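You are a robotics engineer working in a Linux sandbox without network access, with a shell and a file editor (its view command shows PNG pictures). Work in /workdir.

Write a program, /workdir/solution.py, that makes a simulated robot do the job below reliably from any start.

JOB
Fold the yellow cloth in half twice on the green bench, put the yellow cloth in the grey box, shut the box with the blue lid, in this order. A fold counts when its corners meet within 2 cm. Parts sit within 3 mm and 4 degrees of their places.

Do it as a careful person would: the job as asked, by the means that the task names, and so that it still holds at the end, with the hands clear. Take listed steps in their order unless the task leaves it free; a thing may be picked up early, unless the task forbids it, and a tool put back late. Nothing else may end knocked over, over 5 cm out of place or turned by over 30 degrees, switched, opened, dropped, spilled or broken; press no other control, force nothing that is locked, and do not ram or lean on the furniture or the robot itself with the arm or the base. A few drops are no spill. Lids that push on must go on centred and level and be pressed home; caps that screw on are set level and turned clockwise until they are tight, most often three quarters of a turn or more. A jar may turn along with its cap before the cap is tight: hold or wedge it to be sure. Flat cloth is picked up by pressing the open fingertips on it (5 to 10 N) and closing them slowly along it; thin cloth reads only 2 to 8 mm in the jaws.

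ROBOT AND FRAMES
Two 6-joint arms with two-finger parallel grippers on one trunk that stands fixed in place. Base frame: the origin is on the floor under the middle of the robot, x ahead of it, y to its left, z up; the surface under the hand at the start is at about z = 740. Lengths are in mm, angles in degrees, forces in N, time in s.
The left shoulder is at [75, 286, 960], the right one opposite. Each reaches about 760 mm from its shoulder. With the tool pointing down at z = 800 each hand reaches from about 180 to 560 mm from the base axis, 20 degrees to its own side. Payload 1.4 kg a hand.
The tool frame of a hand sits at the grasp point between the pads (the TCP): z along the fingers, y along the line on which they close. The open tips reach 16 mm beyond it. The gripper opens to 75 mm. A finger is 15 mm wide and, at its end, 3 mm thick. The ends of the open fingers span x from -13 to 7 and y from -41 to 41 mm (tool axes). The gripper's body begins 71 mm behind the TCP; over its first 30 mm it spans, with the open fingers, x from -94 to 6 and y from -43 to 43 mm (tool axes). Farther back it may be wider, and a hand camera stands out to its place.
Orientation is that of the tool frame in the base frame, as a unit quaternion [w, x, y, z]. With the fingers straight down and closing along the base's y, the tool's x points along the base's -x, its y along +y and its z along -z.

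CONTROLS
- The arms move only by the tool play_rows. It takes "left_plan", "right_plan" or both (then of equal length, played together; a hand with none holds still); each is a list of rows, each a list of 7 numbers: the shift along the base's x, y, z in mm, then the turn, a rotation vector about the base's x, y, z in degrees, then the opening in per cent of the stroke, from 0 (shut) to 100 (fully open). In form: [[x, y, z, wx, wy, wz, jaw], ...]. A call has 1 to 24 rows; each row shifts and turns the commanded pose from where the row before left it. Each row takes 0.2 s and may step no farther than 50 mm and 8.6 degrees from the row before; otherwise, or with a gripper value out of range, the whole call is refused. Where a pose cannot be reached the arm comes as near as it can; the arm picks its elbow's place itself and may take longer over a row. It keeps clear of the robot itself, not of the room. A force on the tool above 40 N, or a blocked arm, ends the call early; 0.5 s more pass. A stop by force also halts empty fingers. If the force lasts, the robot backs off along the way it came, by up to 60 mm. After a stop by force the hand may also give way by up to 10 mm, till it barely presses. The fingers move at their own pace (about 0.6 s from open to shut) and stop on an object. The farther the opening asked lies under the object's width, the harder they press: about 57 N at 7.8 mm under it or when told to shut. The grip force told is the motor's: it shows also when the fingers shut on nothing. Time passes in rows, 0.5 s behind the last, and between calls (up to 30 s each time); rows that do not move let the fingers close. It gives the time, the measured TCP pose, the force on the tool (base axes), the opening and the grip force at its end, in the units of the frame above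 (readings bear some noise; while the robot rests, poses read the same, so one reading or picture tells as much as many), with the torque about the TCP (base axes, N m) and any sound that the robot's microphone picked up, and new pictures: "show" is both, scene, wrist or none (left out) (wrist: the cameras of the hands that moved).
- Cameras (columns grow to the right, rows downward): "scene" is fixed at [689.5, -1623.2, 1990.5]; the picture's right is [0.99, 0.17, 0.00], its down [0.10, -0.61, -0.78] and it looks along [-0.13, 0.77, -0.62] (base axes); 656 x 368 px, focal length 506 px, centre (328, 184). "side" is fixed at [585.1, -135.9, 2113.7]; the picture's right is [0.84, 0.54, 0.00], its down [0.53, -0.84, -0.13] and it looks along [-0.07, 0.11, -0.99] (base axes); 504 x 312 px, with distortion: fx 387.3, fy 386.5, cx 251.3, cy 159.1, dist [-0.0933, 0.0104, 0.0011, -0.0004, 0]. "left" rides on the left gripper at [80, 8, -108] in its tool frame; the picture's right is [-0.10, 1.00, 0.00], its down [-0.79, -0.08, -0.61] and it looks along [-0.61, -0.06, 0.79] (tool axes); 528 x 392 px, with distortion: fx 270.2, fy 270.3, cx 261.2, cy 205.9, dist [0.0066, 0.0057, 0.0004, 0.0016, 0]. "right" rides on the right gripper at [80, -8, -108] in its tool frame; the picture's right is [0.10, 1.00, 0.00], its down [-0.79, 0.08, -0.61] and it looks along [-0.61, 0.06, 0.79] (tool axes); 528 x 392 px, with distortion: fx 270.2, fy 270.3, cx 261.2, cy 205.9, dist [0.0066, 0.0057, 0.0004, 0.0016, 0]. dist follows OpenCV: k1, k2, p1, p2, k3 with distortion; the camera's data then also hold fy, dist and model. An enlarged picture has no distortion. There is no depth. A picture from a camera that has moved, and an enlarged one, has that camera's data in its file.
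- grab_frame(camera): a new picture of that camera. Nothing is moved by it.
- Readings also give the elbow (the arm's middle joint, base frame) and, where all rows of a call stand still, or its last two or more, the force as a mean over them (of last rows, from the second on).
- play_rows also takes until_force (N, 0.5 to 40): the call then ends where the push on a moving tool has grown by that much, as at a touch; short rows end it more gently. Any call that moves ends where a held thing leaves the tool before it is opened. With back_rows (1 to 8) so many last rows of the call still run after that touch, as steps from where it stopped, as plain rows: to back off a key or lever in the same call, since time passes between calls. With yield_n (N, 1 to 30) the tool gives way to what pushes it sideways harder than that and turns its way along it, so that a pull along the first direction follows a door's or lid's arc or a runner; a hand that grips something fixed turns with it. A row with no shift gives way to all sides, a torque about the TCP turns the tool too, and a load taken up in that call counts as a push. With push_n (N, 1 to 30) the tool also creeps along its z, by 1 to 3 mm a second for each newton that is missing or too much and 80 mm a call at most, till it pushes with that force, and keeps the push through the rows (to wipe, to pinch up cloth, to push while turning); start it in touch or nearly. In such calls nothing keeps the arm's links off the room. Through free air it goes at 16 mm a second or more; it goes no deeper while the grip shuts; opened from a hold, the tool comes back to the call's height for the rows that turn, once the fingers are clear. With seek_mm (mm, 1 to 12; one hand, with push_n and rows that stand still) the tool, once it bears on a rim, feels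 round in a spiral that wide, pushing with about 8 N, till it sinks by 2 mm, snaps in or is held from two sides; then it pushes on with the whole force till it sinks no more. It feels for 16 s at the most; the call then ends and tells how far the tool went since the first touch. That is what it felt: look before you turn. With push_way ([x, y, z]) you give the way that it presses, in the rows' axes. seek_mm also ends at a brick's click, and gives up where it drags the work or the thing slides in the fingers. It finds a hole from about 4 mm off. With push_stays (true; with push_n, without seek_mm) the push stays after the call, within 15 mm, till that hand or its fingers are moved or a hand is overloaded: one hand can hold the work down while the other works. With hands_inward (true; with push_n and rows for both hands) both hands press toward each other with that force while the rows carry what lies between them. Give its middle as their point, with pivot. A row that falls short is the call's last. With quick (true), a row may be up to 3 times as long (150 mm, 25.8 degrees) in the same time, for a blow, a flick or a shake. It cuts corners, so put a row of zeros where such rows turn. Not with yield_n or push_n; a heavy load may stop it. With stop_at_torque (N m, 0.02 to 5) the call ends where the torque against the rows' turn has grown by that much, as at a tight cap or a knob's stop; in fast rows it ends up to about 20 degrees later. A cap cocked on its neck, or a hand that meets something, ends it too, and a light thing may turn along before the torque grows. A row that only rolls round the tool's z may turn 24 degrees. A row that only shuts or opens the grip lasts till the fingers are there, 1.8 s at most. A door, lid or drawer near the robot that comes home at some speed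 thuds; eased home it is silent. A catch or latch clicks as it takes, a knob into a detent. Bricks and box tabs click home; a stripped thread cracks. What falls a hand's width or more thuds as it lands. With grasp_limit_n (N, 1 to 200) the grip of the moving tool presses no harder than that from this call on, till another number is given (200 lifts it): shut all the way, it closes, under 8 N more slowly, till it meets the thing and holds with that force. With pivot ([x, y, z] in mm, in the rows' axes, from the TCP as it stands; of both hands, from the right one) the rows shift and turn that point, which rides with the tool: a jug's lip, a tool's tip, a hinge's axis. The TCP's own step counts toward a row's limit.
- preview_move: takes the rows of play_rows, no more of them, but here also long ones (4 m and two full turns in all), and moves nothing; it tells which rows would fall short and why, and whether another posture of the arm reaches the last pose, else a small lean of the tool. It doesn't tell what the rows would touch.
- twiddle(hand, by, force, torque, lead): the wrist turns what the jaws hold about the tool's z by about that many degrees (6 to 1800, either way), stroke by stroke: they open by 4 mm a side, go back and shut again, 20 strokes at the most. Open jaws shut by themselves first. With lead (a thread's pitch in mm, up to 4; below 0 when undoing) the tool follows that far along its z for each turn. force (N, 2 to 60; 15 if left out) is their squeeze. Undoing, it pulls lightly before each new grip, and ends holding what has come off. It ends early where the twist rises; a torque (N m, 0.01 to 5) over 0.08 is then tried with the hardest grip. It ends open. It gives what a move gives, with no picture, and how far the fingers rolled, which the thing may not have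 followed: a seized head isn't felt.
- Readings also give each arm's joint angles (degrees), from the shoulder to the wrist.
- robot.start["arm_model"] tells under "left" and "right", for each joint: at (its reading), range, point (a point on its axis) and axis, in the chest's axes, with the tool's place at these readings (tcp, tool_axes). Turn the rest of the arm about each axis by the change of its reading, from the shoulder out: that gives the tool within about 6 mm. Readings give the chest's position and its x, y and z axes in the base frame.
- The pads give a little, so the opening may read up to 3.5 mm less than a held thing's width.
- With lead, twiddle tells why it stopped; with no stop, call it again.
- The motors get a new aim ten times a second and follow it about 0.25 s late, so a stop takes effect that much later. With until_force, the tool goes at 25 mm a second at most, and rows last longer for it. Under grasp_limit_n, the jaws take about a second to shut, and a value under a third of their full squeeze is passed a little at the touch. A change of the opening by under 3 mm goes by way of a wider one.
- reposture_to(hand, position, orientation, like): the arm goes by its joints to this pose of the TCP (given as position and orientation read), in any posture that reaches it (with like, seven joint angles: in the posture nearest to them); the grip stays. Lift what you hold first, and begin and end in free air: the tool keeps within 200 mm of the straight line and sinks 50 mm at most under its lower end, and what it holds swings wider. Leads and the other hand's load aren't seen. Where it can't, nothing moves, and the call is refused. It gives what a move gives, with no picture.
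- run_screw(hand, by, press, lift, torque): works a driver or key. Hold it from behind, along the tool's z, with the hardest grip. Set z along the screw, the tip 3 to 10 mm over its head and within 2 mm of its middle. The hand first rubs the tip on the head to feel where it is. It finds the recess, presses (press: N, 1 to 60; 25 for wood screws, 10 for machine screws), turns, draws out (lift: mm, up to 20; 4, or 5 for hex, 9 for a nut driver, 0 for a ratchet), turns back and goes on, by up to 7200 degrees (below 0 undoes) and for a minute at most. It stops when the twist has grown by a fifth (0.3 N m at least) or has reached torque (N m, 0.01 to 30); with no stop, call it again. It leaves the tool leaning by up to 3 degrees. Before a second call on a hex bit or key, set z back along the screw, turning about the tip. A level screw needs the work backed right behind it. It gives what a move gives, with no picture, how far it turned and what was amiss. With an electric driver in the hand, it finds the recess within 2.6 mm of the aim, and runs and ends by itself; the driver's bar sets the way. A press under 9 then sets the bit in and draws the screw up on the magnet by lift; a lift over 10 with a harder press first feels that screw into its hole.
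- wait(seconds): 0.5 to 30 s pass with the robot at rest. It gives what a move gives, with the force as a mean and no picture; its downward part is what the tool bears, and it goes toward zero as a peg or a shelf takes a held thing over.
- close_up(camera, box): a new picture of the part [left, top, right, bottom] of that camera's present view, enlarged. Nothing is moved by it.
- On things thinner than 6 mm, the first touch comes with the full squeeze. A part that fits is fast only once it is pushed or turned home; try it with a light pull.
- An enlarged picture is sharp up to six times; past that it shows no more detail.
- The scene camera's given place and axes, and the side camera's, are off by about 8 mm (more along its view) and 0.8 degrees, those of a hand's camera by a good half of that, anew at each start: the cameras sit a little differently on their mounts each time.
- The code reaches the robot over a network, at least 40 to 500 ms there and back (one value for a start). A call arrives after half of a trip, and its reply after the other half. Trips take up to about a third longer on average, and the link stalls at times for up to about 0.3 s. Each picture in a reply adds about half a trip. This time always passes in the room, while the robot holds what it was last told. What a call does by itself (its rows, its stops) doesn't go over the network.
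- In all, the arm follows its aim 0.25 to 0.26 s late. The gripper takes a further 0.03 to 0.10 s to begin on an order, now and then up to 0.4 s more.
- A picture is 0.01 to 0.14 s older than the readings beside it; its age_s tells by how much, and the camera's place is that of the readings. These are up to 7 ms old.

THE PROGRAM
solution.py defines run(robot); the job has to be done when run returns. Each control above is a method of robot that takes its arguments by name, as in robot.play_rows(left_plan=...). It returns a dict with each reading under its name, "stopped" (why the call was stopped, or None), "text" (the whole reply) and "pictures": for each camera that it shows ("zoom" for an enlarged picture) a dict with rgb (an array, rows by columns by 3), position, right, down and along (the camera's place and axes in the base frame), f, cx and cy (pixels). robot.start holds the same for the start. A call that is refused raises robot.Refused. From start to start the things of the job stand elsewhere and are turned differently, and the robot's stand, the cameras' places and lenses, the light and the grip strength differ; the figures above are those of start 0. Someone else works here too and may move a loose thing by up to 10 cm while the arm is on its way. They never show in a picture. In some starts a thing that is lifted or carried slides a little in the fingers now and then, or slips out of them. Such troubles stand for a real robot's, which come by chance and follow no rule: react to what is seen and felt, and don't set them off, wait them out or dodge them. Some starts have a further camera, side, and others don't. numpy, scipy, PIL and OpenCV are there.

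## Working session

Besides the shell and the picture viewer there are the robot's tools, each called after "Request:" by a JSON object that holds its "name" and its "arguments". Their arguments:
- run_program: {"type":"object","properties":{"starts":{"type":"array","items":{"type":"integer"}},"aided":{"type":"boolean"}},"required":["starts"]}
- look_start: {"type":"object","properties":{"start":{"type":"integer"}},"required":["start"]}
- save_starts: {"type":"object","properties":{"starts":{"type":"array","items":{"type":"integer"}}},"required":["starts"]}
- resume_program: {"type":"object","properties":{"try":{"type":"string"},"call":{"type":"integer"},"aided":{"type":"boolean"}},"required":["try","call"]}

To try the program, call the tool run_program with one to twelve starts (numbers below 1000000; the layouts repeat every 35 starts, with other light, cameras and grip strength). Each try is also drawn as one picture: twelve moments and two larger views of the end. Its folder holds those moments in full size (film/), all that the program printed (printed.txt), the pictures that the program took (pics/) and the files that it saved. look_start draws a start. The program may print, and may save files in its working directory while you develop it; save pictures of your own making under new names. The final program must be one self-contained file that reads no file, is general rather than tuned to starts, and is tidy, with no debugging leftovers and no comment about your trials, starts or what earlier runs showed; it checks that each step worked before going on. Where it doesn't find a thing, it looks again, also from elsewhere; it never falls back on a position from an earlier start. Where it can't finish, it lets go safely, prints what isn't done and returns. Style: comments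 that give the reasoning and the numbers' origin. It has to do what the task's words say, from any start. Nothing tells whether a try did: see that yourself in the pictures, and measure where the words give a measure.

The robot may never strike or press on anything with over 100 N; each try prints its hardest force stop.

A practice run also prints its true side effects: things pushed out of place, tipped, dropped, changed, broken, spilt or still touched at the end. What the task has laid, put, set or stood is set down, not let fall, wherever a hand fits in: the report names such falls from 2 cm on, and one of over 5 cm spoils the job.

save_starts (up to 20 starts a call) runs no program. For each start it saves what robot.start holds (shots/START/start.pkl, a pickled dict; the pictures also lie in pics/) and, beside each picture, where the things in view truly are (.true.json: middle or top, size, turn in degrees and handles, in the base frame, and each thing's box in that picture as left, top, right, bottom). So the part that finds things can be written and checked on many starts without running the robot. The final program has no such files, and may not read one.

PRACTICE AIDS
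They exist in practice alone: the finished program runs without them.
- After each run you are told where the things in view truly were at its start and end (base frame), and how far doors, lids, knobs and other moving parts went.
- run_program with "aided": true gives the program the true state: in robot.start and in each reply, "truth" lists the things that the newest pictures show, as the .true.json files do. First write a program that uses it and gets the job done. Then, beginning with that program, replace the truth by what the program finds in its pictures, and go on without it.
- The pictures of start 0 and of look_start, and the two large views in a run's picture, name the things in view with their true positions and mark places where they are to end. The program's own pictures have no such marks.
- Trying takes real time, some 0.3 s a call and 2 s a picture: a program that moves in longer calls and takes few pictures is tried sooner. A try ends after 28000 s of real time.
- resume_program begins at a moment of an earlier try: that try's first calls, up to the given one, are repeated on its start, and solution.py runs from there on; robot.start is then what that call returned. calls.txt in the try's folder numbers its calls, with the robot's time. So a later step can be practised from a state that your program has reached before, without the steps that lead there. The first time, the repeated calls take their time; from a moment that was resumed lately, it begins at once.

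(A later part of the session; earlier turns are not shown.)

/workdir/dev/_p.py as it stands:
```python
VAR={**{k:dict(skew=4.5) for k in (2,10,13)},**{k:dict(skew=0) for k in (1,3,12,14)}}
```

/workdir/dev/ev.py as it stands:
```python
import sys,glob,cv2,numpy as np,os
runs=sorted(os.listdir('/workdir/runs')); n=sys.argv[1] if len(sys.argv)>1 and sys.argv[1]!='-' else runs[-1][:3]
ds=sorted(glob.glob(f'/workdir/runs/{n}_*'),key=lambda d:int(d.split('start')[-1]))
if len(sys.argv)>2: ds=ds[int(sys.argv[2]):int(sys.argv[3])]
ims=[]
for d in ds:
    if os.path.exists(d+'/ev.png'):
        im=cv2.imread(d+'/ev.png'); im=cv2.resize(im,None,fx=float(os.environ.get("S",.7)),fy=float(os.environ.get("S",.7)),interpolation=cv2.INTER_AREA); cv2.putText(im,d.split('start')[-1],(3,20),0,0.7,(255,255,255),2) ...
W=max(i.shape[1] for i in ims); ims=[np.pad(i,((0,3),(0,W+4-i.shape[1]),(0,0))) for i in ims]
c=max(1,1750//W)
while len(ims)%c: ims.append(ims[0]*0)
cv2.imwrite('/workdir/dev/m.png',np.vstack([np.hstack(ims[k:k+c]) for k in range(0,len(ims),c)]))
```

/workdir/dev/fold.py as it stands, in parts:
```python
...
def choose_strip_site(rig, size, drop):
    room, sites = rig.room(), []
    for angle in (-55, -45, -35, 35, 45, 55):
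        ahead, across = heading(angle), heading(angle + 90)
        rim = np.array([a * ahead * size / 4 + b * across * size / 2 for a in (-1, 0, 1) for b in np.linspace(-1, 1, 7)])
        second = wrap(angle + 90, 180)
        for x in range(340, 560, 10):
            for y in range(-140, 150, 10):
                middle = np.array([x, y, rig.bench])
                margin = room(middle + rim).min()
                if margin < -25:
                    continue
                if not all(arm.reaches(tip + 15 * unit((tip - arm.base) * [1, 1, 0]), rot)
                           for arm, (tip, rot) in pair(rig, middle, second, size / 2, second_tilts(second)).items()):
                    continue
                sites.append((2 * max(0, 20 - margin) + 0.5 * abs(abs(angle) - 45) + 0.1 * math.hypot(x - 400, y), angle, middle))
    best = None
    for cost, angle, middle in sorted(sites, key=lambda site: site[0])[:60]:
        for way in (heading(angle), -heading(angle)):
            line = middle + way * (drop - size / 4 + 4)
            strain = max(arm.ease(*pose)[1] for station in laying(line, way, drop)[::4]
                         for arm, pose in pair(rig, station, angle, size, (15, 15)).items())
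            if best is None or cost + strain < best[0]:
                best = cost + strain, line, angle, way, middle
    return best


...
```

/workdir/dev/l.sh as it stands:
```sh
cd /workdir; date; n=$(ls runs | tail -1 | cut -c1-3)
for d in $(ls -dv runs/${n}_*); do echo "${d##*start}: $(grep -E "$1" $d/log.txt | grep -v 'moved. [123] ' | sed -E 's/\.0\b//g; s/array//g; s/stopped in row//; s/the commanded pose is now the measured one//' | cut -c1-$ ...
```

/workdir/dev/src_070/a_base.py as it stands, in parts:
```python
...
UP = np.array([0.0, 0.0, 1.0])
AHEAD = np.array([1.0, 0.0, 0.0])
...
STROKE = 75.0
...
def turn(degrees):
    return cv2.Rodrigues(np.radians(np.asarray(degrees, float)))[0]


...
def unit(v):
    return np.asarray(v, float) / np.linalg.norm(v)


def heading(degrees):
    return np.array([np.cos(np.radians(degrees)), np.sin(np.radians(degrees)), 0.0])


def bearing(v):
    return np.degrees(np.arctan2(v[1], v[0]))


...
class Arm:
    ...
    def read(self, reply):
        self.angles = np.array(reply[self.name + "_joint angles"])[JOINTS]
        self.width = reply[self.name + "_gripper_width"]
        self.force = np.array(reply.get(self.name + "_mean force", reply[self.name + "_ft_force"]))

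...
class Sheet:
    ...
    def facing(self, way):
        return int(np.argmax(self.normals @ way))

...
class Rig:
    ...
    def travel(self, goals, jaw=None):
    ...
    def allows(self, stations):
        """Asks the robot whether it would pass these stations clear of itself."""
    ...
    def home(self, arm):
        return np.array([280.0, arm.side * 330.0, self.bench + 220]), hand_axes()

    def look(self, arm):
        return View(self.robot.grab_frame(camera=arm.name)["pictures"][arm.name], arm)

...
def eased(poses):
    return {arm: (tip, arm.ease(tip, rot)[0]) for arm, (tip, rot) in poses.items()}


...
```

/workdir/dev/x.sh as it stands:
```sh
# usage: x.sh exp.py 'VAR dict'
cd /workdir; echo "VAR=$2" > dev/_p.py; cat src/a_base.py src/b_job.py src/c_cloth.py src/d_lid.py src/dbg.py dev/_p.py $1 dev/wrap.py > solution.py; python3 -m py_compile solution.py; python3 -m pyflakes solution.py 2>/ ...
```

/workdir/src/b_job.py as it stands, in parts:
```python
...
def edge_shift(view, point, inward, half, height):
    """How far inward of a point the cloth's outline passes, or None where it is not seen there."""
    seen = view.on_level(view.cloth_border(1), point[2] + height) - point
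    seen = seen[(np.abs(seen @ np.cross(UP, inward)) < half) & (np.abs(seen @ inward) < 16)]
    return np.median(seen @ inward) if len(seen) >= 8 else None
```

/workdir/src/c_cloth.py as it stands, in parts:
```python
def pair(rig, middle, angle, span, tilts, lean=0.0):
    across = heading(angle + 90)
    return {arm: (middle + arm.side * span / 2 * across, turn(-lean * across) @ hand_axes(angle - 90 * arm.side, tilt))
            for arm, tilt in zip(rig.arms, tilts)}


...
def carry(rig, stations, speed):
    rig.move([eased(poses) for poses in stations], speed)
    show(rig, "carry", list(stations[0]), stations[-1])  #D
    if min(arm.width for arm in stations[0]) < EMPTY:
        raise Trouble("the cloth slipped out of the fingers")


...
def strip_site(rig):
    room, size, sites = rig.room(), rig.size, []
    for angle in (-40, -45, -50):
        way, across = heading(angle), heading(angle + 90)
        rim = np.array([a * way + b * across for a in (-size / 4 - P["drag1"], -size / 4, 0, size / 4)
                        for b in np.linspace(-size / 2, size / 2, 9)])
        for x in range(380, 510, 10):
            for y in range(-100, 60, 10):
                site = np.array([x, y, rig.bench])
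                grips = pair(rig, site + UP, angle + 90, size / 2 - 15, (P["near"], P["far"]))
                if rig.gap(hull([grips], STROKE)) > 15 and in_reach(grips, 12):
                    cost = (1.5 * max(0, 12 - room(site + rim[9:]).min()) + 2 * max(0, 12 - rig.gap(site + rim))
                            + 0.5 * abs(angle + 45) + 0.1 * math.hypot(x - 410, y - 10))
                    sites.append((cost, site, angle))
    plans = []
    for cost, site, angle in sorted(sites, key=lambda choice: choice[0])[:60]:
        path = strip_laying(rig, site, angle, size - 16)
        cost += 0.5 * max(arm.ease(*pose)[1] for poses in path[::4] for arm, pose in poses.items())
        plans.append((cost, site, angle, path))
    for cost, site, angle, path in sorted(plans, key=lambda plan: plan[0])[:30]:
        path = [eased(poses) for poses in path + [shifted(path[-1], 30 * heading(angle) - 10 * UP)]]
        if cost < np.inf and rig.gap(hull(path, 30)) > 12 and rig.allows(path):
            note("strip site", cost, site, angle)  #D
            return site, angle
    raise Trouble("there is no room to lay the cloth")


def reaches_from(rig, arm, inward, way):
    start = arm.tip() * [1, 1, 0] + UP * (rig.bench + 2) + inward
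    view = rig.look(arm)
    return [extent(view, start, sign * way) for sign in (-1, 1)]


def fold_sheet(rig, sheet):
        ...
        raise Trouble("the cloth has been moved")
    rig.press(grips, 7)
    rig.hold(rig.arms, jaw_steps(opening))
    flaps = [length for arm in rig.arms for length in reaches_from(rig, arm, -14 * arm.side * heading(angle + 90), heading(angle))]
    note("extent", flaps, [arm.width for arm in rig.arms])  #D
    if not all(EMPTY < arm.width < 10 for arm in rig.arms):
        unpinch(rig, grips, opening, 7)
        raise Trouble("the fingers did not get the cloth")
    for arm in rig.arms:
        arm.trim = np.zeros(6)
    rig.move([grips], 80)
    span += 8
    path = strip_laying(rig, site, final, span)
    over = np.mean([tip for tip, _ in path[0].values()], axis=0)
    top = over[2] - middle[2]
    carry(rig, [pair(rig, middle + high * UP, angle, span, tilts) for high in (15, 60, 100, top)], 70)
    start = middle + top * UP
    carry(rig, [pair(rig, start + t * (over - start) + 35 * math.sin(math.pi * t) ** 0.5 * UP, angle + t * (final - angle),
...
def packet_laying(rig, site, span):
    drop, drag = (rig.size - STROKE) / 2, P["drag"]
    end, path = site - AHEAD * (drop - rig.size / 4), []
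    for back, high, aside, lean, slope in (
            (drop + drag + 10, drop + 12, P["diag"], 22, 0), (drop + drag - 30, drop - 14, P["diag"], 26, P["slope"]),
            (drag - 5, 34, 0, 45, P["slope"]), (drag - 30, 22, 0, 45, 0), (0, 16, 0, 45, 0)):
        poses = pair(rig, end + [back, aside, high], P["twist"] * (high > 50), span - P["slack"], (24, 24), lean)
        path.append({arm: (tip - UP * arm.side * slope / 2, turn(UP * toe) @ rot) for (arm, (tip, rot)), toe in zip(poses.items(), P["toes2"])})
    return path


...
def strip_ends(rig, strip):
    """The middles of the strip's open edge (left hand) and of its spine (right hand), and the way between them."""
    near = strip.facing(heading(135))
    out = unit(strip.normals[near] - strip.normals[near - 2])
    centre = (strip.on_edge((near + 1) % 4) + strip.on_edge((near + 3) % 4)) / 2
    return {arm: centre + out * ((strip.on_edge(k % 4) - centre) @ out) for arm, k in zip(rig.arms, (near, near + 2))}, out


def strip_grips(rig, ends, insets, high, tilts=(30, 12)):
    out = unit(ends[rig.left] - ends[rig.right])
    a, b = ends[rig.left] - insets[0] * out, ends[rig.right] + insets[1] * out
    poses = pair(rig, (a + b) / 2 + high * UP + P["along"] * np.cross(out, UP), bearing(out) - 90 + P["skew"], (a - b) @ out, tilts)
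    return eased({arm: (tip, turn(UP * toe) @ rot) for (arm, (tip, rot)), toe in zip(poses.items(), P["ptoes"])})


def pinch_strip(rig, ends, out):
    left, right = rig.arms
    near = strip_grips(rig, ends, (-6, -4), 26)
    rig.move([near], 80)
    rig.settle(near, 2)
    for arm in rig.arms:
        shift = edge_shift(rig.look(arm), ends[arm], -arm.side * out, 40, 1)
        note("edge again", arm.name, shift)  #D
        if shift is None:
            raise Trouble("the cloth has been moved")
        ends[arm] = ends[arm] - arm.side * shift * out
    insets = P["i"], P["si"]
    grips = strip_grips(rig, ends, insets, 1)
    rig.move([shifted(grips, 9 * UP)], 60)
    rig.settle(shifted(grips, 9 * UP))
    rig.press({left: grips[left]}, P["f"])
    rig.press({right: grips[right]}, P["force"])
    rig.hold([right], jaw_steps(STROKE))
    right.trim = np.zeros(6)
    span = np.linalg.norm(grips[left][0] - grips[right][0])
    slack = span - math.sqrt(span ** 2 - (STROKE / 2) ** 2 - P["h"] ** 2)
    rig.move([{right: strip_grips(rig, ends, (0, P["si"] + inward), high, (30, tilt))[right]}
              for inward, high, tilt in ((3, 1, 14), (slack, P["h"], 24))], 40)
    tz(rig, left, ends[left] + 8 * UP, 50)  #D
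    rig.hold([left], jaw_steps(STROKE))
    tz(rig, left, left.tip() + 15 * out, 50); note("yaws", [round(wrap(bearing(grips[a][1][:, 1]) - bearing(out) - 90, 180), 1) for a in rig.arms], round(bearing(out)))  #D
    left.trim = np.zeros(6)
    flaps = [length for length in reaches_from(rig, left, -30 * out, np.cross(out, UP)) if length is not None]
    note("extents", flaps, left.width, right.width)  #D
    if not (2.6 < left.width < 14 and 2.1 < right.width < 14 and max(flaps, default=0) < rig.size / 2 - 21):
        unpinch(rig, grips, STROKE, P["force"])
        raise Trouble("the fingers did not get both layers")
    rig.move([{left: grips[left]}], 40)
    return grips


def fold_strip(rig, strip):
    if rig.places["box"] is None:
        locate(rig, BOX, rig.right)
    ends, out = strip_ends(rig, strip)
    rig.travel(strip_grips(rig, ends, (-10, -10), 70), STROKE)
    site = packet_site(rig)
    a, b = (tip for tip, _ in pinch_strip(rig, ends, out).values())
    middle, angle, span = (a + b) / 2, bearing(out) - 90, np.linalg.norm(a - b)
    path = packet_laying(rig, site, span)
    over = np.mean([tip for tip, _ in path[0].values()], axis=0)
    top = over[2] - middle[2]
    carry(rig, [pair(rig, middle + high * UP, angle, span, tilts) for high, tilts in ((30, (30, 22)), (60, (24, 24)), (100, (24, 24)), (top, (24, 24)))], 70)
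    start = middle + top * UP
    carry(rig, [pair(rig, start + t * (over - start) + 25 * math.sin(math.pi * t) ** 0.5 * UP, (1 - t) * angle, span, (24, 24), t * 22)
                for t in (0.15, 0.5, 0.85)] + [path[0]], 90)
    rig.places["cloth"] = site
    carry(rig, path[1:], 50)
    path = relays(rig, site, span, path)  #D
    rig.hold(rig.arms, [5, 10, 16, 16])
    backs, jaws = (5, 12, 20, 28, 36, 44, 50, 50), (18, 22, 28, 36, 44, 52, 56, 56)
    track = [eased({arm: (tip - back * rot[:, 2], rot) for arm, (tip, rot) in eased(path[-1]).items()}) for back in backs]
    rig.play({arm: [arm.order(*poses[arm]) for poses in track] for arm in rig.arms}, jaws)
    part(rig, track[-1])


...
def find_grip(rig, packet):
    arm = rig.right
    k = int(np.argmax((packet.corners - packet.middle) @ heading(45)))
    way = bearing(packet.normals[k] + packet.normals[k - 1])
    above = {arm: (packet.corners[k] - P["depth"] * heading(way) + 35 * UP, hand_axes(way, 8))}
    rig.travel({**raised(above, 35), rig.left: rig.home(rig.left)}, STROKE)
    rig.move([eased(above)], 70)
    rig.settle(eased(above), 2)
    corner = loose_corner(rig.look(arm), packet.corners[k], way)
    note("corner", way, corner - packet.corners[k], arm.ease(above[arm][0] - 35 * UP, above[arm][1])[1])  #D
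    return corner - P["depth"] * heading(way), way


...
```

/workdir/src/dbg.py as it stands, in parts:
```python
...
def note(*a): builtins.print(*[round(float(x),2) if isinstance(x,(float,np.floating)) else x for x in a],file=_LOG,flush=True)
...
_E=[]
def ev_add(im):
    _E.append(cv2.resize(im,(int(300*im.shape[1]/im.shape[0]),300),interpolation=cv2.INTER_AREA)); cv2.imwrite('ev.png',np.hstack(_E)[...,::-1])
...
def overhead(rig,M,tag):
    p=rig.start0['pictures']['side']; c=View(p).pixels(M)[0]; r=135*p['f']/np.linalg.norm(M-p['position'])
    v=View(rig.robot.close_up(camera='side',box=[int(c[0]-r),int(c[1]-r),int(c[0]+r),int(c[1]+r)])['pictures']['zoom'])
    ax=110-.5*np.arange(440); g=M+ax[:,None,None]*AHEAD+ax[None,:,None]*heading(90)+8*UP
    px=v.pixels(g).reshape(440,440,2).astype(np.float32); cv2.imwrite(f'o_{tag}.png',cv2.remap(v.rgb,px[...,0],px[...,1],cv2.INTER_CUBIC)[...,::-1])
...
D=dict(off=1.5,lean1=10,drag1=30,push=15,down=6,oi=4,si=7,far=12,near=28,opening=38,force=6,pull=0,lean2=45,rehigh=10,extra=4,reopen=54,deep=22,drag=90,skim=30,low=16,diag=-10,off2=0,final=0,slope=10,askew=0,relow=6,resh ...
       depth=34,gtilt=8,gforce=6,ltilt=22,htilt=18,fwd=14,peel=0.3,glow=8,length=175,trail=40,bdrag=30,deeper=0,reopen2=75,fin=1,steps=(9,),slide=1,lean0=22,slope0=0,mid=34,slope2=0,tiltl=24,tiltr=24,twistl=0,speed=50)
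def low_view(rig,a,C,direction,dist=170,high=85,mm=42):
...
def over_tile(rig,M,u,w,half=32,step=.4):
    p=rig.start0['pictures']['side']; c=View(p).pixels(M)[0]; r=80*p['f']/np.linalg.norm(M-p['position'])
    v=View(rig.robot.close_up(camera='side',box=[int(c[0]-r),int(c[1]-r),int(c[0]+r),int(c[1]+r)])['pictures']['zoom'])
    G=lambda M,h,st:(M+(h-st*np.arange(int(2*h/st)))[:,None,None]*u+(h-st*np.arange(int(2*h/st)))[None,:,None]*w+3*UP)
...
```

```bash
cd /workdir && cp -r src dev/src_083 && python3 - <<'E'
import re
p='src/c_cloth.py'; s=open(p).read()
def R(a,b):
    global s
    assert s.count(a)==1,(a,s.count(a)); s=s.replace(a,b)
R("for angle in (-40, -45, -50):","for angle in P[\"m\"] * np.array([-40, -45, -50]):")
R("for y in range(-100, 60, 10):","for y in range(-100, 110, 10):")
R('grips = pair(rig, site + UP, angle + 90, size / 2 - 15, (P["near"], P["far"]))','grips = pair(rig, site + UP, angle + 90 * P["m"], size / 2 - 15, (P["near"], P["far"])[::P["m"]])')
R("0.5 * abs(angle + 45)","0.5 * abs(abs(angle) - 45)")
R('poses = pair(rig, end + [back, aside, high]','poses = pair(rig, end + [back, P["m"] * aside, high]')
R("near = strip.facing(heading(135))","near = strip.facing(heading(135 * P[\"m\"]))")
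R("for arm, k in zip(rig.arms, (near, near + 2))}, out","for arm, k in zip(rig.arms[::P[\"m\"]], (near, near + 2))}, out")
R('''    out = unit(ends[rig.left] - ends[rig.right])
    a, b = ends[rig.left] - insets[0] * out, ends[rig.right] + insets[1] * out
    poses = pair(rig, (a + b) / 2 + high * UP + P["along"] * np.cross(out, UP), bearing(out) - 90 + P["skew"], (a - b) @ out, tilts)
    return eased({arm: (tip, turn(UP * toe) @ rot) for (arm, (tip, rot)), toe in zip(poses.items(), P["ptoes"])})
''','''    edge, spine = ends.values()
    out, m = unit(edge - spine), P["m"]
    a, b = edge - insets[0] * out, spine + insets[1] * out
    return eased(pair(rig, (a + b) / 2 + high * UP + P["along"] * np.cross(m * out, UP), bearing(m * out) - 90 + m * P["skew"], (a - b) @ out, tilts[::m]))
''')
R("    left, right = rig.arms\n    near = strip_grips","    left, right = ends\n    near = strip_grips")
R('''    for arm in rig.arms:
        shift = edge_shift(rig.look(arm), ends[arm], -arm.side * out, 40, 1)''','''    for arm, inward in zip(ends, (-out, out)):
        shift = edge_shift(rig.look(arm), ends[arm], inward, 40, 1)''')
R("ends[arm] = ends[arm] - arm.side * shift * out","ends[arm] = ends[arm] + shift * inward")
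R("reaches_from(rig, left, -30 * out, np.cross(out, UP))","reaches_from(rig, left, -30 * out, np.cross(P[\"m\"] * out, UP))")
R("middle, angle, span = (a + b) / 2, bearing(out) - 90, np.linalg.norm(a - b)","middle, angle, span = (a + b) / 2, bearing(P[\"m\"] * out) - 90, np.linalg.norm(a - b)")
R("((30, (30, 22)), (60,","((30, (30, 22)[::P[\"m\"]]), (60,")
R("(packet.corners - packet.middle) @ heading(45)","(packet.corners - packet.middle) @ heading(45 * P[\"m\"])")
open(p,'w').write(s)
open('src/dbg.py','a').write('''
D.update(m=1)
def ev_corner(rig,s):
    m=P['m']; a=rig.arms[m<0]; X=AHEAD; Y=heading(90*m); C=max(s.corners,key=lambda p:p@(X+Y))-10*(X+Y)
    rig.travel({b:rig.home(b) for b in rig.arms})
    overhead(rig,s.middle,'e'); im=cv2.imread('o_e.png')[:,::m,::-1]; ev_add(np.clip(im*3.-2.*cv2.GaussianBlur(im,(0,0),3),0,255).astype(np.uint8))
    im=over_tile(rig,C,X,Y,30,.2)
    for k in range(25,300,50):
        for j in range(25,300,50): im[k:k+3,j:j+3]=(255,0,0)
    ev_add(im)
    if P.get('low',1): low_view(rig,a,C,-90*m,150,95); _E[-1]=_E[-1][:,::m]; rig.travel({a:rig.home(a)})
''')
E
cat > dev/e.py <<'E'
def let_go(rig): raise Done
D.update(only2=1,diag=0,along=0)
E
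bash dev/x.sh dev/e.py "{**{k:dict(m=-1) for k in (0,1,2,3,7,8,10,12)},**{k:dict(diag=55) for k in (4,9,13,14)}}"
```

```text
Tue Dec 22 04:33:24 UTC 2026
```

Request:
{"name": "run_program", "arguments": {"starts": [0,1,2,3,4,7,8,9,10,12,13,14], "aided": true}}

```text
start 0: the program ran to its end; ended at 144 s after 85 calls; force stops 0; side effects: none; picture: runs/084_start0/film.png
truly, at the start (base frame, mm): yellow cloth middle [379.0, -26.0, 741.0]; green bench top [549.0, 0.0, 740.0], turned -90.0 degrees; box top [400.0, -320.0, 744.0], turned -90.0 degrees; blue lid middle [392.0, 344.0, 758.0], turned -119.0 degrees; grey box middle [400.0, -320.0, 762.0], turned -90.0 degrees
truly, at the end (base frame, mm): yellow cloth middle [416.0, 17.0, 745.0]; green bench top [549.0, 0.0, 740.0], turned -90.0 degrees; box top [400.0, -320.0, 744.0], turned -90.0 degrees; blue lid middle [392.0, 344.0, 758.0], turned -119.0 degrees; grey box middle [400.0, -320.0, 762.0], turned -90.0 degrees

start 1: the program ran to its end; ended at 31 s after 25 calls; force stops 0; side effects: none; picture: runs/084_start1/film.png
truly, at the start (base frame, mm): yellow cloth middle [479.0, -72.0, 741.0]; green bench top [599.0, -50.0, 740.0], turned -90.0 degrees; box top [450.0, -370.0, 744.0], turned -90.0 degrees; blue lid middle [436.0, 246.0, 758.0], turned 1.0 degrees; grey box middle [450.0, -370.0, 762.0], turned -90.0 degrees
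truly, at the end (base frame, mm): yellow cloth middle [479.0, -72.0, 741.0]; green bench top [599.0, -50.0, 740.0], turned -90.0 degrees; box top [450.0, -370.0, 744.0], turned -90.0 degrees; blue lid middle [436.0, 246.0, 758.0], turned 1.0 degrees; grey box middle [450.0, -370.0, 762.0], turned -90.0 degrees
fold: there is no room to lay the cloth

start 2: the program ran to its end; ended at 132 s after 69 calls; force stops 0; side effects: none; picture: runs/084_start2/film.png
truly, at the start (base frame, mm): yellow cloth middle [447.0, -26.0, 741.0]; green bench top [549.0, -50.0, 740.0], turned -90.0 degrees; box top [400.0, -370.0, 744.0], turned -90.0 degrees; blue lid middle [412.0, 326.0, 758.0], turned -103.0 degrees; grey box middle [400.0, -370.0, 762.0], turned -90.0 degrees
truly, at the end (base frame, mm): yellow cloth middle [429.0, 25.0, 746.0]; green bench top [549.0, -50.0, 740.0], turned -90.0 degrees; box top [400.0, -370.0, 744.0], turned -90.0 degrees; blue lid middle [412.0, 326.0, 758.0], turned -103.0 degrees; grey box middle [400.0, -370.0, 762.0], turned -90.0 degrees
fold: the fingers did not get both layers

start 3: the program ran to its end; ended at 144 s after 84 calls; force stops 0; side effects: none; picture: runs/084_start3/film.png
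truly, at the start (base frame, mm): yellow cloth middle [392.0, 21.0, 741.0]; green bench top [549.0, 0.0, 740.0], turned -90.0 degrees; box top [400.0, -320.0, 744.0], turned -90.0 degrees; blue lid middle [432.0, 356.0, 758.0], turned 54.0 degrees; grey box middle [400.0, -320.0, 762.0], turned -90.0 degrees
truly, at the end (base frame, mm): yellow cloth middle [451.0, 9.0, 744.0]; green bench top [549.0, 0.0, 740.0], turned -90.0 degrees; box top [400.0, -320.0, 744.0], turned -90.0 degrees; blue lid middle [432.0, 356.0, 758.0], turned 54.0 degrees; grey box middle [400.0, -320.0, 762.0], turned -90.0 degrees

start 4: the program ran to its end; ended at 135 s after 86 calls; force stops 0; side effects: none; picture: runs/084_start4/film.png
truly, at the start (base frame, mm): yellow cloth middle [375.0, 2.0, 741.0]; green bench top [549.0, 0.0, 740.0], turned -90.0 degrees; box top [400.0, -320.0, 744.0], turned -90.0 degrees; blue lid middle [519.0, 420.0, 758.0], turned 106.0 degrees; grey box middle [400.0, -320.0, 762.0], turned -90.0 degrees
truly, at the end (base frame, mm): yellow cloth middle [479.0, 68.0, 745.0]; green bench top [549.0, 0.0, 740.0], turned -90.0 degrees; box top [400.0, -320.0, 744.0], turned -90.0 degrees; blue lid middle [519.0, 420.0, 758.0], turned 106.0 degrees; grey box middle [400.0, -320.0, 762.0], turned -90.0 degrees

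start 7: the program ran to its end; ended at 163 s after 85 calls; force stops 0; side effects: none; picture: runs/084_start7/film.png
truly, at the start (base frame, mm): yellow cloth middle [515.0, -38.0, 741.0]; green bench top [649.0, -50.0, 740.0], turned -90.0 degrees; box top [500.0, -370.0, 744.0], turned -90.0 degrees; blue lid middle [479.0, 251.0, 758.0], turned -159.0 degrees; grey box middle [500.0, -370.0, 762.0], turned -90.0 degrees
truly, at the end (base frame, mm): yellow cloth middle [457.0, -37.0, 745.0]; green bench top [649.0, -50.0, 740.0], turned -90.0 degrees; box top [500.0, -370.0, 744.0], turned -90.0 degrees; blue lid middle [479.0, 251.0, 758.0], turned -159.0 degrees; grey box middle [500.0, -370.0, 762.0], turned -90.0 degrees

start 8: the program ran to its end; ended at 131 s after 87 calls; force stops 0; side effects: none; picture: runs/084_start8/film.png
truly, at the start (base frame, mm): yellow cloth middle [514.0, -42.0, 741.0]; green bench top [649.0, -50.0, 740.0], turned -90.0 degrees; box top [500.0, -370.0, 744.0], turned -90.0 degrees; blue lid middle [570.0, 317.0, 758.0], turned 94.0 degrees; grey box middle [500.0, -370.0, 762.0], turned -90.0 degrees
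truly, at the end (base frame, mm): yellow cloth middle [469.0, -30.0, 745.0]; green bench top [649.0, -50.0, 740.0], turned -90.0 degrees; box top [500.0, -370.0, 744.0], turned -90.0 degrees; blue lid middle [570.0, 317.0, 758.0], turned 94.0 degrees; grey box middle [500.0, -370.0, 762.0], turned -90.0 degrees

start 9: the program ran to its end; ended at 148 s after 83 calls; force stops 0; side effects: none; picture: runs/084_start9/film.png
truly, at the start (base frame, mm): yellow cloth middle [396.0, -46.0, 741.0]; green bench top [549.0, 0.0, 740.0], turned -90.0 degrees; box top [400.0, -320.0, 744.0], turned -90.0 degrees; blue lid middle [459.0, 301.0, 758.0], turned -161.0 degrees; grey box middle [400.0, -320.0, 762.0], turned -90.0 degrees
truly, at the end (base frame, mm): yellow cloth middle [428.0, 20.0, 744.0]; green bench top [549.0, 0.0, 740.0], turned -90.0 degrees; box top [400.0, -320.0, 744.0], turned -90.0 degrees; blue lid middle [459.0, 301.0, 758.0], turned -161.0 degrees; grey box middle [400.0, -320.0, 762.0], turned -90.0 degrees

start 10: the program ran to its end; ended at 157 s after 87 calls; force stops 0; side effects: none; picture: runs/084_start10/film.png
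truly, at the start (base frame, mm): yellow cloth middle [380.0, -56.0, 741.0]; green bench top [549.0, -50.0, 740.0], turned -90.0 degrees; box top [400.0, -370.0, 744.0], turned -90.0 degrees; blue lid middle [454.0, 301.0, 758.0], turned 178.0 degrees; grey box middle [400.0, -370.0, 762.0], turned -90.0 degrees
truly, at the end (base frame, mm): yellow cloth middle [449.0, -30.0, 746.0]; green bench top [549.0, -50.0, 740.0], turned -90.0 degrees; box top [400.0, -370.0, 744.0], turned -90.0 degrees; blue lid middle [454.0, 301.0, 758.0], turned 178.0 degrees; grey box middle [400.0, -370.0, 762.0], turned -90.0 degrees

start 12: the program ran to its end; ended at 154 s after 86 calls; force stops 0; side effects: none; picture: runs/084_start12/film.png
truly, at the start (base frame, mm): yellow cloth middle [458.0, -19.0, 741.0]; green bench top [599.0, 0.0, 740.0], turned -90.0 degrees; box top [450.0, -320.0, 744.0], turned -90.0 degrees; blue lid middle [472.0, 371.0, 758.0], turned 111.0 degrees; grey box middle [450.0, -320.0, 762.0], turned -90.0 degrees
truly, at the end (base frame, mm): yellow cloth middle [478.0, -5.0, 745.0]; green bench top [599.0, 0.0, 740.0], turned -90.0 degrees; box top [450.0, -320.0, 744.0], turned -90.0 degrees; blue lid middle [472.0, 371.0, 758.0], turned 111.0 degrees; grey box middle [450.0, -320.0, 762.0], turned -90.0 degrees

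start 13: the program ran to its end; ended at 145 s after 86 calls; force stops 0; side effects: none; picture: runs/084_start13/film.png
truly, at the start (base frame, mm): yellow cloth middle [426.0, -17.0, 741.0]; green bench top [599.0, 0.0, 740.0], turned -90.0 degrees; box top [450.0, -320.0, 744.0], turned -90.0 degrees; blue lid middle [504.0, 355.0, 758.0], turned 124.0 degrees; grey box middle [450.0, -320.0, 762.0], turned -90.0 degrees
truly, at the end (base frame, mm): yellow cloth middle [427.0, 3.0, 744.0]; green bench top [599.0, 0.0, 740.0], turned -90.0 degrees; box top [450.0, -320.0, 744.0], turned -90.0 degrees; blue lid middle [504.0, 355.0, 758.0], turned 124.0 degrees; grey box middle [450.0, -320.0, 762.0], turned -90.0 degrees

start 14: the program ran to its end; ended at 132 s after 85 calls; force stops 0; side effects: none; picture: runs/084_start14/film.png
truly, at the start (base frame, mm): yellow cloth middle [416.0, -40.0, 741.0]; green bench top [549.0, -50.0, 740.0], turned -90.0 degrees; box top [400.0, -370.0, 744.0], turned -90.0 degrees; blue lid middle [440.0, 389.0, 758.0], turned -97.0 degrees; grey box middle [400.0, -370.0, 762.0], turned -90.0 degrees
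truly, at the end (base frame, mm): yellow cloth middle [440.0, 2.0, 745.0]; green bench top [549.0, -50.0, 740.0], turned -90.0 degrees; box top [400.0, -370.0, 744.0], turned -90.0 degrees; blue lid middle [440.0, 389.0, 758.0], turned -97.0 degrees; grey box middle [400.0, -370.0, 762.0], turned -90.0 degrees
```

```bash
cd /workdir && W=110 bash dev/l.sh 'TROUBLE|^extents|^yaws|VAR|gather|^corner|strip site|STOP'; S=.45 python3 dev/ev.py -
```

```text
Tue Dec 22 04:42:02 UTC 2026
0: VAR {'m': -1}|strip site 12.24 [430.    0.  739.3] 45|yaws [0, 0] -134|extents [119, 118] 3.9 3.3|
1: VAR {'m': -1}|TROUBLE fold there is no room to lay the cloth|
2: VAR {'m': -1}|strip site 12 [430.   10.  740.6] 45|yaws [0, 0] -135|extents [132, 128] 43.3 2.6|TROUBLE fold the fingers did not get both layers|
3: VAR {'m': -1}|strip site 12 [430.   10.  740.3] 45|yaws [0, 0] -135|extents [116, 114] 4.5 3.3|
4: VAR {'diag': 55}|strip site 7.24 [400.  30. 740.] -45|yaws [0, 0] 135|extents [113, 115] 6.4 3.2|
7: VAR {'m': -1}|strip site 52.65 [440.  -40.  739.1] 50|yaws [-0, 0] -132|extents [116, 112] 5.2 3.1|
8: VAR {'m': -1}|strip site 15 [450. -20. 741.] 45|yaws [0, 0] -136|extents [117, 114] 3.8 3.3|
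9: VAR {'diag': 55}|strip site 11.6 [410.  -10.  739.9] -45|yaws [0, 0] 134|extents [119, 113] 3.4 4.6|
10: VAR {'m': -1}|strip site 12.24 [430.    0.  739.7] 45|yaws [0, 0] -136|extents [128, 117] 3.8 3.1|
12: VAR {'m': -1}|strip site 12 [430.   10.  740.7] 45|yaws [0, 0] -136|extents [115, 113] 3.9 3.1|
13: VAR {'diag': 55}|strip site 5 [410.   10.  740.4] -45|yaws [0, 0] 136|extents [123, 116] 6.5 3.3|
14: VAR {'diag': 55}|strip site 6.41 [400.  20. 740.] -45|yaws [0, 0] 135|extents [121, 114] 6.5 3.1|
```

View /workdir/dev/m.png

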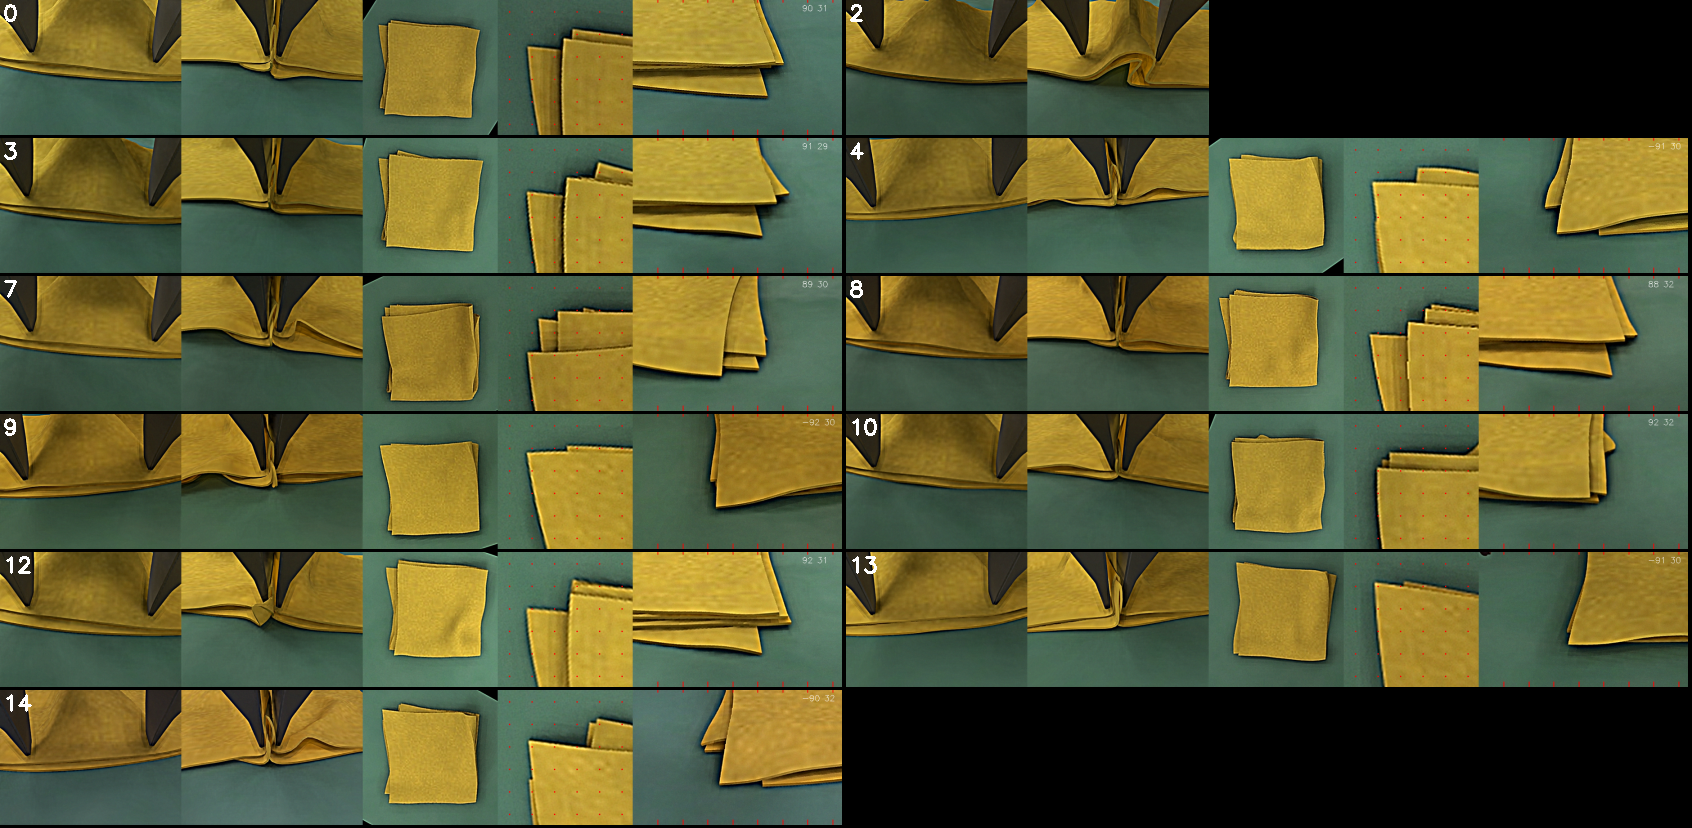

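```bash
cd /workdir && cat dev/sm2.py; cat > dev/e.py <<'E'
def let_go(rig): raise Done
L0=[(214,126,22),(174,100,26),(85,34,45),(60,22,45),(0,16,45)]
L1=[(230,126,22),(160,108,26),(100,80,35),(40,34,45),(0,16,45)]
L3=[(200,126,22),(190,90,26),(120,30,45),(90,20,45),(0,16,45)]
L4=[(230,126,45),(160,108,45),(100,80,45),(40,34,45),(0,16,45)]
L5=[(214,126,0),(160,108,0),(100,80,10),(40,34,30),(0,16,45)]
LAYS=dict(cur=L0,skim=L1,steep=L3,lean=L4,up=L5)
D.update(only2=1,diag=0,along=5,lay='cur',speed=50,low=0)
def packet_laying(rig, site, span):
    drop=(rig.size - STROKE) / 2
    end, path = site - AHEAD * (drop - rig.size / 4), []
    for back, high, lean in LAYS[P['lay']]:
        poses = pair(rig, end + [back, P['m']*P['diag']*(high>70), high], 0, span - P["slack"], (24, 24), lean)
        path.append({arm: (tip - UP * P['m'] * arm.side * P['slope'] * (high>30) / 2, rot) for arm, (tip, rot) in poses.items()})
    return path
def relays(rig,site,span,path):
    m=P['m']
    def pic(tag):
        im=over_tile(rig,site+(rig.size/4-10)*np.array([1,m,0]),AHEAD,heading(90*m),30,.4); cv2.putText(im,tag,(2,145),0,.4,(255,255,255),1); _N[0]+=1; cv2.imwrite(f's_{_N[0]:02d}.png',im[...,::-1])
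    pic('first'); base=dict(P)
    for v in P['relays']:
        P.update(base); P.update(v); path=packet_laying(rig,site,span)
        up=[pair(rig,site+[x,0,z],0,span,(24,24),22) for x,z in((-20,70),(30,120),(70,150))]
        if not rig.allows([eased(p) for p in up+path]): note('SKIP',v); _N[0]+=1; cv2.imwrite(f's_{_N[0]:02d}.png',np.zeros((150,150,3),np.uint8)); continue
        carry(rig,up+[path[0]],100)
        carry(rig,path[1:],P['speed']); pic(','.join(f'{x}' if k=='lay' else f'{k[:2]}={x}' for k,x in v.items()))
    raise Done
D.update(relays=[dict(lay='skim'),dict(lay='steep'),dict(lay='lean'),dict(lay='up'),dict(lay='skim',speed=220),dict(lay='skim',slope=24),dict(lay='skim',slope=-24),dict(lay='skim',slack=-6),dict(lay='skim',slack=12),dict(lay='cur')])
E
bash dev/x.sh dev/e.py "{**{k:dict(m=-1) for k in (0,2,3,10,12,14)},**{k:dict(m=1) for k in (4,9,13,15,22,23)}}"
```

```text
import glob,cv2,numpy as np,os
n=sorted(os.listdir('/workdir/runs'))[-1][:3]; R=[]
for d in sorted(glob.glob(f'/workdir/runs/{n}_*'),key=lambda d:int(d.split('start')[-1])):
    ims=[cv2.imread(f) for f in sorted(glob.glob(d+'/s_*.png'))]
    if os.path.exists(d+'/o_e.png'): o=cv2.imread(d+'/o_e.png'); ims.append(cv2.resize(np.clip(o*3.-2.*cv2.GaussianBlur(o,(0,0),3),0,255).astype(np.uint8),(150,150),interpolation=cv2.INTER_AREA))
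    if ims: im=np.hstack(ims); cv2.putText(im,d.split('start')[-1],(3,14),0,.5,(255,255,255),1); R.append(im)
W=max(r.shape[1] for r in R); cv2.imwrite('/workdir/dev/m.png',np.vstack([np.pad(r,((0,2),(0,W-r.shape[1]),(0,0))) for r in R]))
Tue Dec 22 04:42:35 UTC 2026
```

Request:
{"name": "run_program", "arguments": {"starts": [0,2,3,10,12,14,4,9,13,15,22,23], "aided": true}}

```text
start 0: the program ran to its end; ended at 231 s after 121 calls; force stops 0; side effects: gc cloth is still touched; picture: runs/085_start0/film.png
truly, at the start (base frame, mm): yellow cloth middle [379.0, -26.0, 741.0]; green bench top [549.0, 0.0, 740.0], turned -90.0 degrees; box top [400.0, -320.0, 744.0], turned -90.0 degrees; blue lid middle [392.0, 344.0, 758.0], turned -119.0 degrees; grey box middle [400.0, -320.0, 762.0], turned -90.0 degrees
truly, at the end (base frame, mm): yellow cloth middle [434.0, 25.0, 748.0]; green bench top [549.0, 0.0, 740.0], turned -90.0 degrees; box top [400.0, -320.0, 744.0], turned -90.0 degrees; blue lid middle [392.0, 344.0, 758.0], turned -119.0 degrees; grey box middle [400.0, -320.0, 762.0], turned -90.0 degrees

start 2: the program ran to its end; ended at 204 s after 120 calls; force stops 0; side effects: gc cloth is still touched; picture: runs/085_start2/film.png
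truly, at the start (base frame, mm): yellow cloth middle [447.0, -26.0, 741.0]; green bench top [549.0, -50.0, 740.0], turned -90.0 degrees; box top [400.0, -370.0, 744.0], turned -90.0 degrees; blue lid middle [412.0, 326.0, 758.0], turned -103.0 degrees; grey box middle [400.0, -370.0, 762.0], turned -90.0 degrees
truly, at the end (base frame, mm): yellow cloth middle [455.0, -22.0, 748.0]; green bench top [549.0, -50.0, 740.0], turned -90.0 degrees; box top [400.0, -370.0, 744.0], turned -90.0 degrees; blue lid middle [412.0, 326.0, 758.0], turned -103.0 degrees; grey box middle [400.0, -370.0, 762.0], turned -90.0 degrees

start 3: the program ran to its end; ended at 240 s after 122 calls; force stops 0; side effects: gc cloth is still touched; picture: runs/085_start3/film.png
truly, at the start (base frame, mm): yellow cloth middle [392.0, 21.0, 741.0]; green bench top [549.0, 0.0, 740.0], turned -90.0 degrees; box top [400.0, -320.0, 744.0], turned -90.0 degrees; blue lid middle [432.0, 356.0, 758.0], turned 54.0 degrees; grey box middle [400.0, -320.0, 762.0], turned -90.0 degrees
truly, at the end (base frame, mm): yellow cloth middle [453.0, 8.0, 747.0]; green bench top [549.0, 0.0, 740.0], turned -90.0 degrees; box top [400.0, -320.0, 744.0], turned -90.0 degrees; blue lid middle [432.0, 356.0, 758.0], turned 54.0 degrees; grey box middle [400.0, -320.0, 762.0], turned -90.0 degrees

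start 10: the program ran to its end; ended at 260 s after 122 calls; force stops 0; side effects: gc cloth is still touched; picture: runs/085_start10/film.png
truly, at the start (base frame, mm): yellow cloth middle [380.0, -56.0, 741.0]; green bench top [549.0, -50.0, 740.0], turned -90.0 degrees; box top [400.0, -370.0, 744.0], turned -90.0 degrees; blue lid middle [454.0, 301.0, 758.0], turned 178.0 degrees; grey box middle [400.0, -370.0, 762.0], turned -90.0 degrees
truly, at the end (base frame, mm): yellow cloth middle [452.0, -36.0, 748.0]; green bench top [549.0, -50.0, 740.0], turned -90.0 degrees; box top [400.0, -370.0, 744.0], turned -90.0 degrees; blue lid middle [454.0, 301.0, 758.0], turned 178.0 degrees; grey box middle [400.0, -370.0, 762.0], turned -90.0 degrees

start 12: the program ran to its end; ended at 110 s after 71 calls; force stops 0; side effects: none; picture: runs/085_start12/film.png
truly, at the start (base frame, mm): yellow cloth middle [458.0, -19.0, 741.0]; green bench top [599.0, 0.0, 740.0], turned -90.0 degrees; box top [450.0, -320.0, 744.0], turned -90.0 degrees; blue lid middle [472.0, 371.0, 758.0], turned 111.0 degrees; grey box middle [450.0, -320.0, 762.0], turned -90.0 degrees
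truly, at the end (base frame, mm): yellow cloth middle [434.0, 21.0, 743.0]; green bench top [599.0, 0.0, 740.0], turned -90.0 degrees; box top [450.0, -320.0, 744.0], turned -90.0 degrees; blue lid middle [472.0, 371.0, 758.0], turned 111.0 degrees; grey box middle [450.0, -320.0, 762.0], turned -90.0 degrees
fold: the fingers did not get both layers

start 14: the program ran to its end; ended at 219 s after 120 calls; force stops 0; side effects: gc cloth is still touched; picture: runs/085_start14/film.png
truly, at the start (base frame, mm): yellow cloth middle [416.0, -40.0, 741.0]; green bench top [549.0, -50.0, 740.0], turned -90.0 degrees; box top [400.0, -370.0, 744.0], turned -90.0 degrees; blue lid middle [440.0, 389.0, 758.0], turned -97.0 degrees; grey box middle [400.0, -370.0, 762.0], turned -90.0 degrees
truly, at the end (base frame, mm): yellow cloth middle [457.0, -28.0, 747.0]; green bench top [549.0, -50.0, 740.0], turned -90.0 degrees; box top [400.0, -370.0, 744.0], turned -90.0 degrees; blue lid middle [440.0, 389.0, 758.0], turned -97.0 degrees; grey box middle [400.0, -370.0, 762.0], turned -90.0 degrees

start 4: the program ran to its end; ended at 220 s after 123 calls; force stops 0; side effects: gc cloth is still touched; picture: runs/085_start4/film.png
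truly, at the start (base frame, mm): yellow cloth middle [375.0, 2.0, 741.0]; green bench top [549.0, 0.0, 740.0], turned -90.0 degrees; box top [400.0, -320.0, 744.0], turned -90.0 degrees; blue lid middle [519.0, 420.0, 758.0], turned 106.0 degrees; grey box middle [400.0, -320.0, 762.0], turned -90.0 degrees
truly, at the end (base frame, mm): yellow cloth middle [489.0, 61.0, 748.0]; green bench top [549.0, 0.0, 740.0], turned -90.0 degrees; box top [400.0, -320.0, 744.0], turned -90.0 degrees; blue lid middle [519.0, 420.0, 758.0], turned 106.0 degrees; grey box middle [400.0, -320.0, 762.0], turned -90.0 degrees

start 9: the program ran to its end; ended at 224 s after 120 calls; force stops 0; side effects: gc cloth is still touched; picture: runs/085_start9/film.png
truly, at the start (base frame, mm): yellow cloth middle [396.0, -46.0, 741.0]; green bench top [549.0, 0.0, 740.0], turned -90.0 degrees; box top [400.0, -320.0, 744.0], turned -90.0 degrees; blue lid middle [459.0, 301.0, 758.0], turned -161.0 degrees; grey box middle [400.0, -320.0, 762.0], turned -90.0 degrees
truly, at the end (base frame, mm): yellow cloth middle [442.0, 22.0, 747.0]; green bench top [549.0, 0.0, 740.0], turned -90.0 degrees; box top [400.0, -320.0, 744.0], turned -90.0 degrees; blue lid middle [459.0, 301.0, 758.0], turned -161.0 degrees; grey box middle [400.0, -320.0, 762.0], turned -90.0 degrees

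start 13: the program ran to its end; ended at 225 s after 123 calls; force stops 0; side effects: gc cloth is still touched; picture: runs/085_start13/film.png
truly, at the start (base frame, mm): yellow cloth middle [426.0, -17.0, 741.0]; green bench top [599.0, 0.0, 740.0], turned -90.0 degrees; box top [450.0, -320.0, 744.0], turned -90.0 degrees; blue lid middle [504.0, 355.0, 758.0], turned 124.0 degrees; grey box middle [450.0, -320.0, 762.0], turned -90.0 degrees
truly, at the end (base frame, mm): yellow cloth middle [429.0, 1.0, 748.0]; green bench top [599.0, 0.0, 740.0], turned -90.0 degrees; box top [450.0, -320.0, 744.0], turned -90.0 degrees; blue lid middle [504.0, 355.0, 758.0], turned 124.0 degrees; grey box middle [450.0, -320.0, 762.0], turned -90.0 degrees

start 15: the program ran to its end; ended at 125 s after 70 calls; force stops 1, the hardest at 40 N; side effects: none; picture: runs/085_start15/film.png
truly, at the start (base frame, mm): yellow cloth middle [434.0, -15.0, 741.0]; green bench top [599.0, 0.0, 740.0], turned -90.0 degrees; box top [450.0, -320.0, 744.0], turned -90.0 degrees; blue lid middle [448.0, 346.0, 758.0], turned -45.0 degrees; grey box middle [450.0, -320.0, 762.0], turned -90.0 degrees
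truly, at the end (base frame, mm): yellow cloth middle [414.0, 12.0, 743.0]; green bench top [599.0, 0.0, 740.0], turned -90.0 degrees; box top [450.0, -320.0, 744.0], turned -90.0 degrees; blue lid middle [448.0, 346.0, 758.0], turned -45.0 degrees; grey box middle [450.0, -320.0, 762.0], turned -90.0 degrees
fold: the fingers did not get both layers

start 22: the program ran to its end; ended at 223 s after 120 calls; force stops 0; side effects: gc cloth is still touched; picture: runs/085_start22/film.png
truly, at the start (base frame, mm): yellow cloth middle [412.0, -37.0, 741.0]; green bench top [549.0, -50.0, 740.0], turned -90.0 degrees; box top [400.0, -370.0, 744.0], turned -90.0 degrees; blue lid middle [371.0, 266.0, 758.0], turned 139.0 degrees; grey box middle [400.0, -370.0, 762.0], turned -90.0 degrees
truly, at the end (base frame, mm): yellow cloth middle [450.0, -20.0, 747.0]; green bench top [549.0, -50.0, 740.0], turned -90.0 degrees; box top [400.0, -370.0, 744.0], turned -90.0 degrees; blue lid middle [371.0, 266.0, 758.0], turned 139.0 degrees; grey box middle [400.0, -370.0, 762.0], turned -90.0 degrees

start 23: the program ran to its end; ended at 258 s after 120 calls; force stops 0; side effects: gc cloth is still touched; picture: runs/085_start23/film.png
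truly, at the start (base frame, mm): yellow cloth middle [369.0, -37.0, 741.0]; green bench top [549.0, -50.0, 740.0], turned -90.0 degrees; box top [400.0, -370.0, 744.0], turned -90.0 degrees; blue lid middle [507.0, 324.0, 758.0], turned 144.0 degrees; grey box middle [400.0, -370.0, 762.0], turned -90.0 degrees
truly, at the end (base frame, mm): yellow cloth middle [459.0, -18.0, 748.0]; green bench top [549.0, -50.0, 740.0], turned -90.0 degrees; box top [400.0, -370.0, 744.0], turned -90.0 degrees; blue lid middle [507.0, 324.0, 758.0], turned 144.0 degrees; grey box middle [400.0, -370.0, 762.0], turned -90.0 degrees
```

```bash
cd /workdir && W=110 bash dev/l.sh 'TROUBLE|^extents|VAR|STOP|SKIP'; python3 dev/sm2.py
```

```text
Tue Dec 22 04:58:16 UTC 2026
0: VAR {'m': -1}|extents [131, 107] 7.1 3|
2: VAR {'m': -1}|extents [120, 115] 3.4 3|
3: VAR {'m': -1}|extents [119, 104] 5.9 4.8|
4: VAR {'m': 1}|extents [119, 112] 6.5 8.4|
9: VAR {'m': 1}|extents [120, 125] 4.4 6.5|
10: VAR {'m': -1}|extents [128, 105] 5.5 3.6|
12: VAR {'m': -1}|extents [131, 104] 4.4 4.7|STOPPED 105.8 ["left hand short: row 1 (row 1: the arm can't take that pose from this posture; short by 0 mm a|TROUBLE fold the fingers did not get both layers|
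13: VAR {'m': 1}|STOPPED 98.1 [' 12 (left hand): the held thing left the tool; '] [6.6]|extents [122, 109] 3.8 3.1|
14: VAR {'m': -1}|extents [126, 106] 4.9 4.3|
15: VAR {'m': 1}|STOPPED 101.7 [' 12 (right hand): the held thing left the tool; '] [5.9]|extents [132, 120] 3.2 3|STOPPED 121.4 [' 1 (right hand): the force on the tool passed its limit at 40 N (the readings are from afte'] |TROUBLE fold the fingers did not get both layers|
22: VAR {'m': 1}|extents [120, 122] 3.9 3.2|
23: VAR {'m': 1}|extents [123, 112] 3.6 2.9|
```

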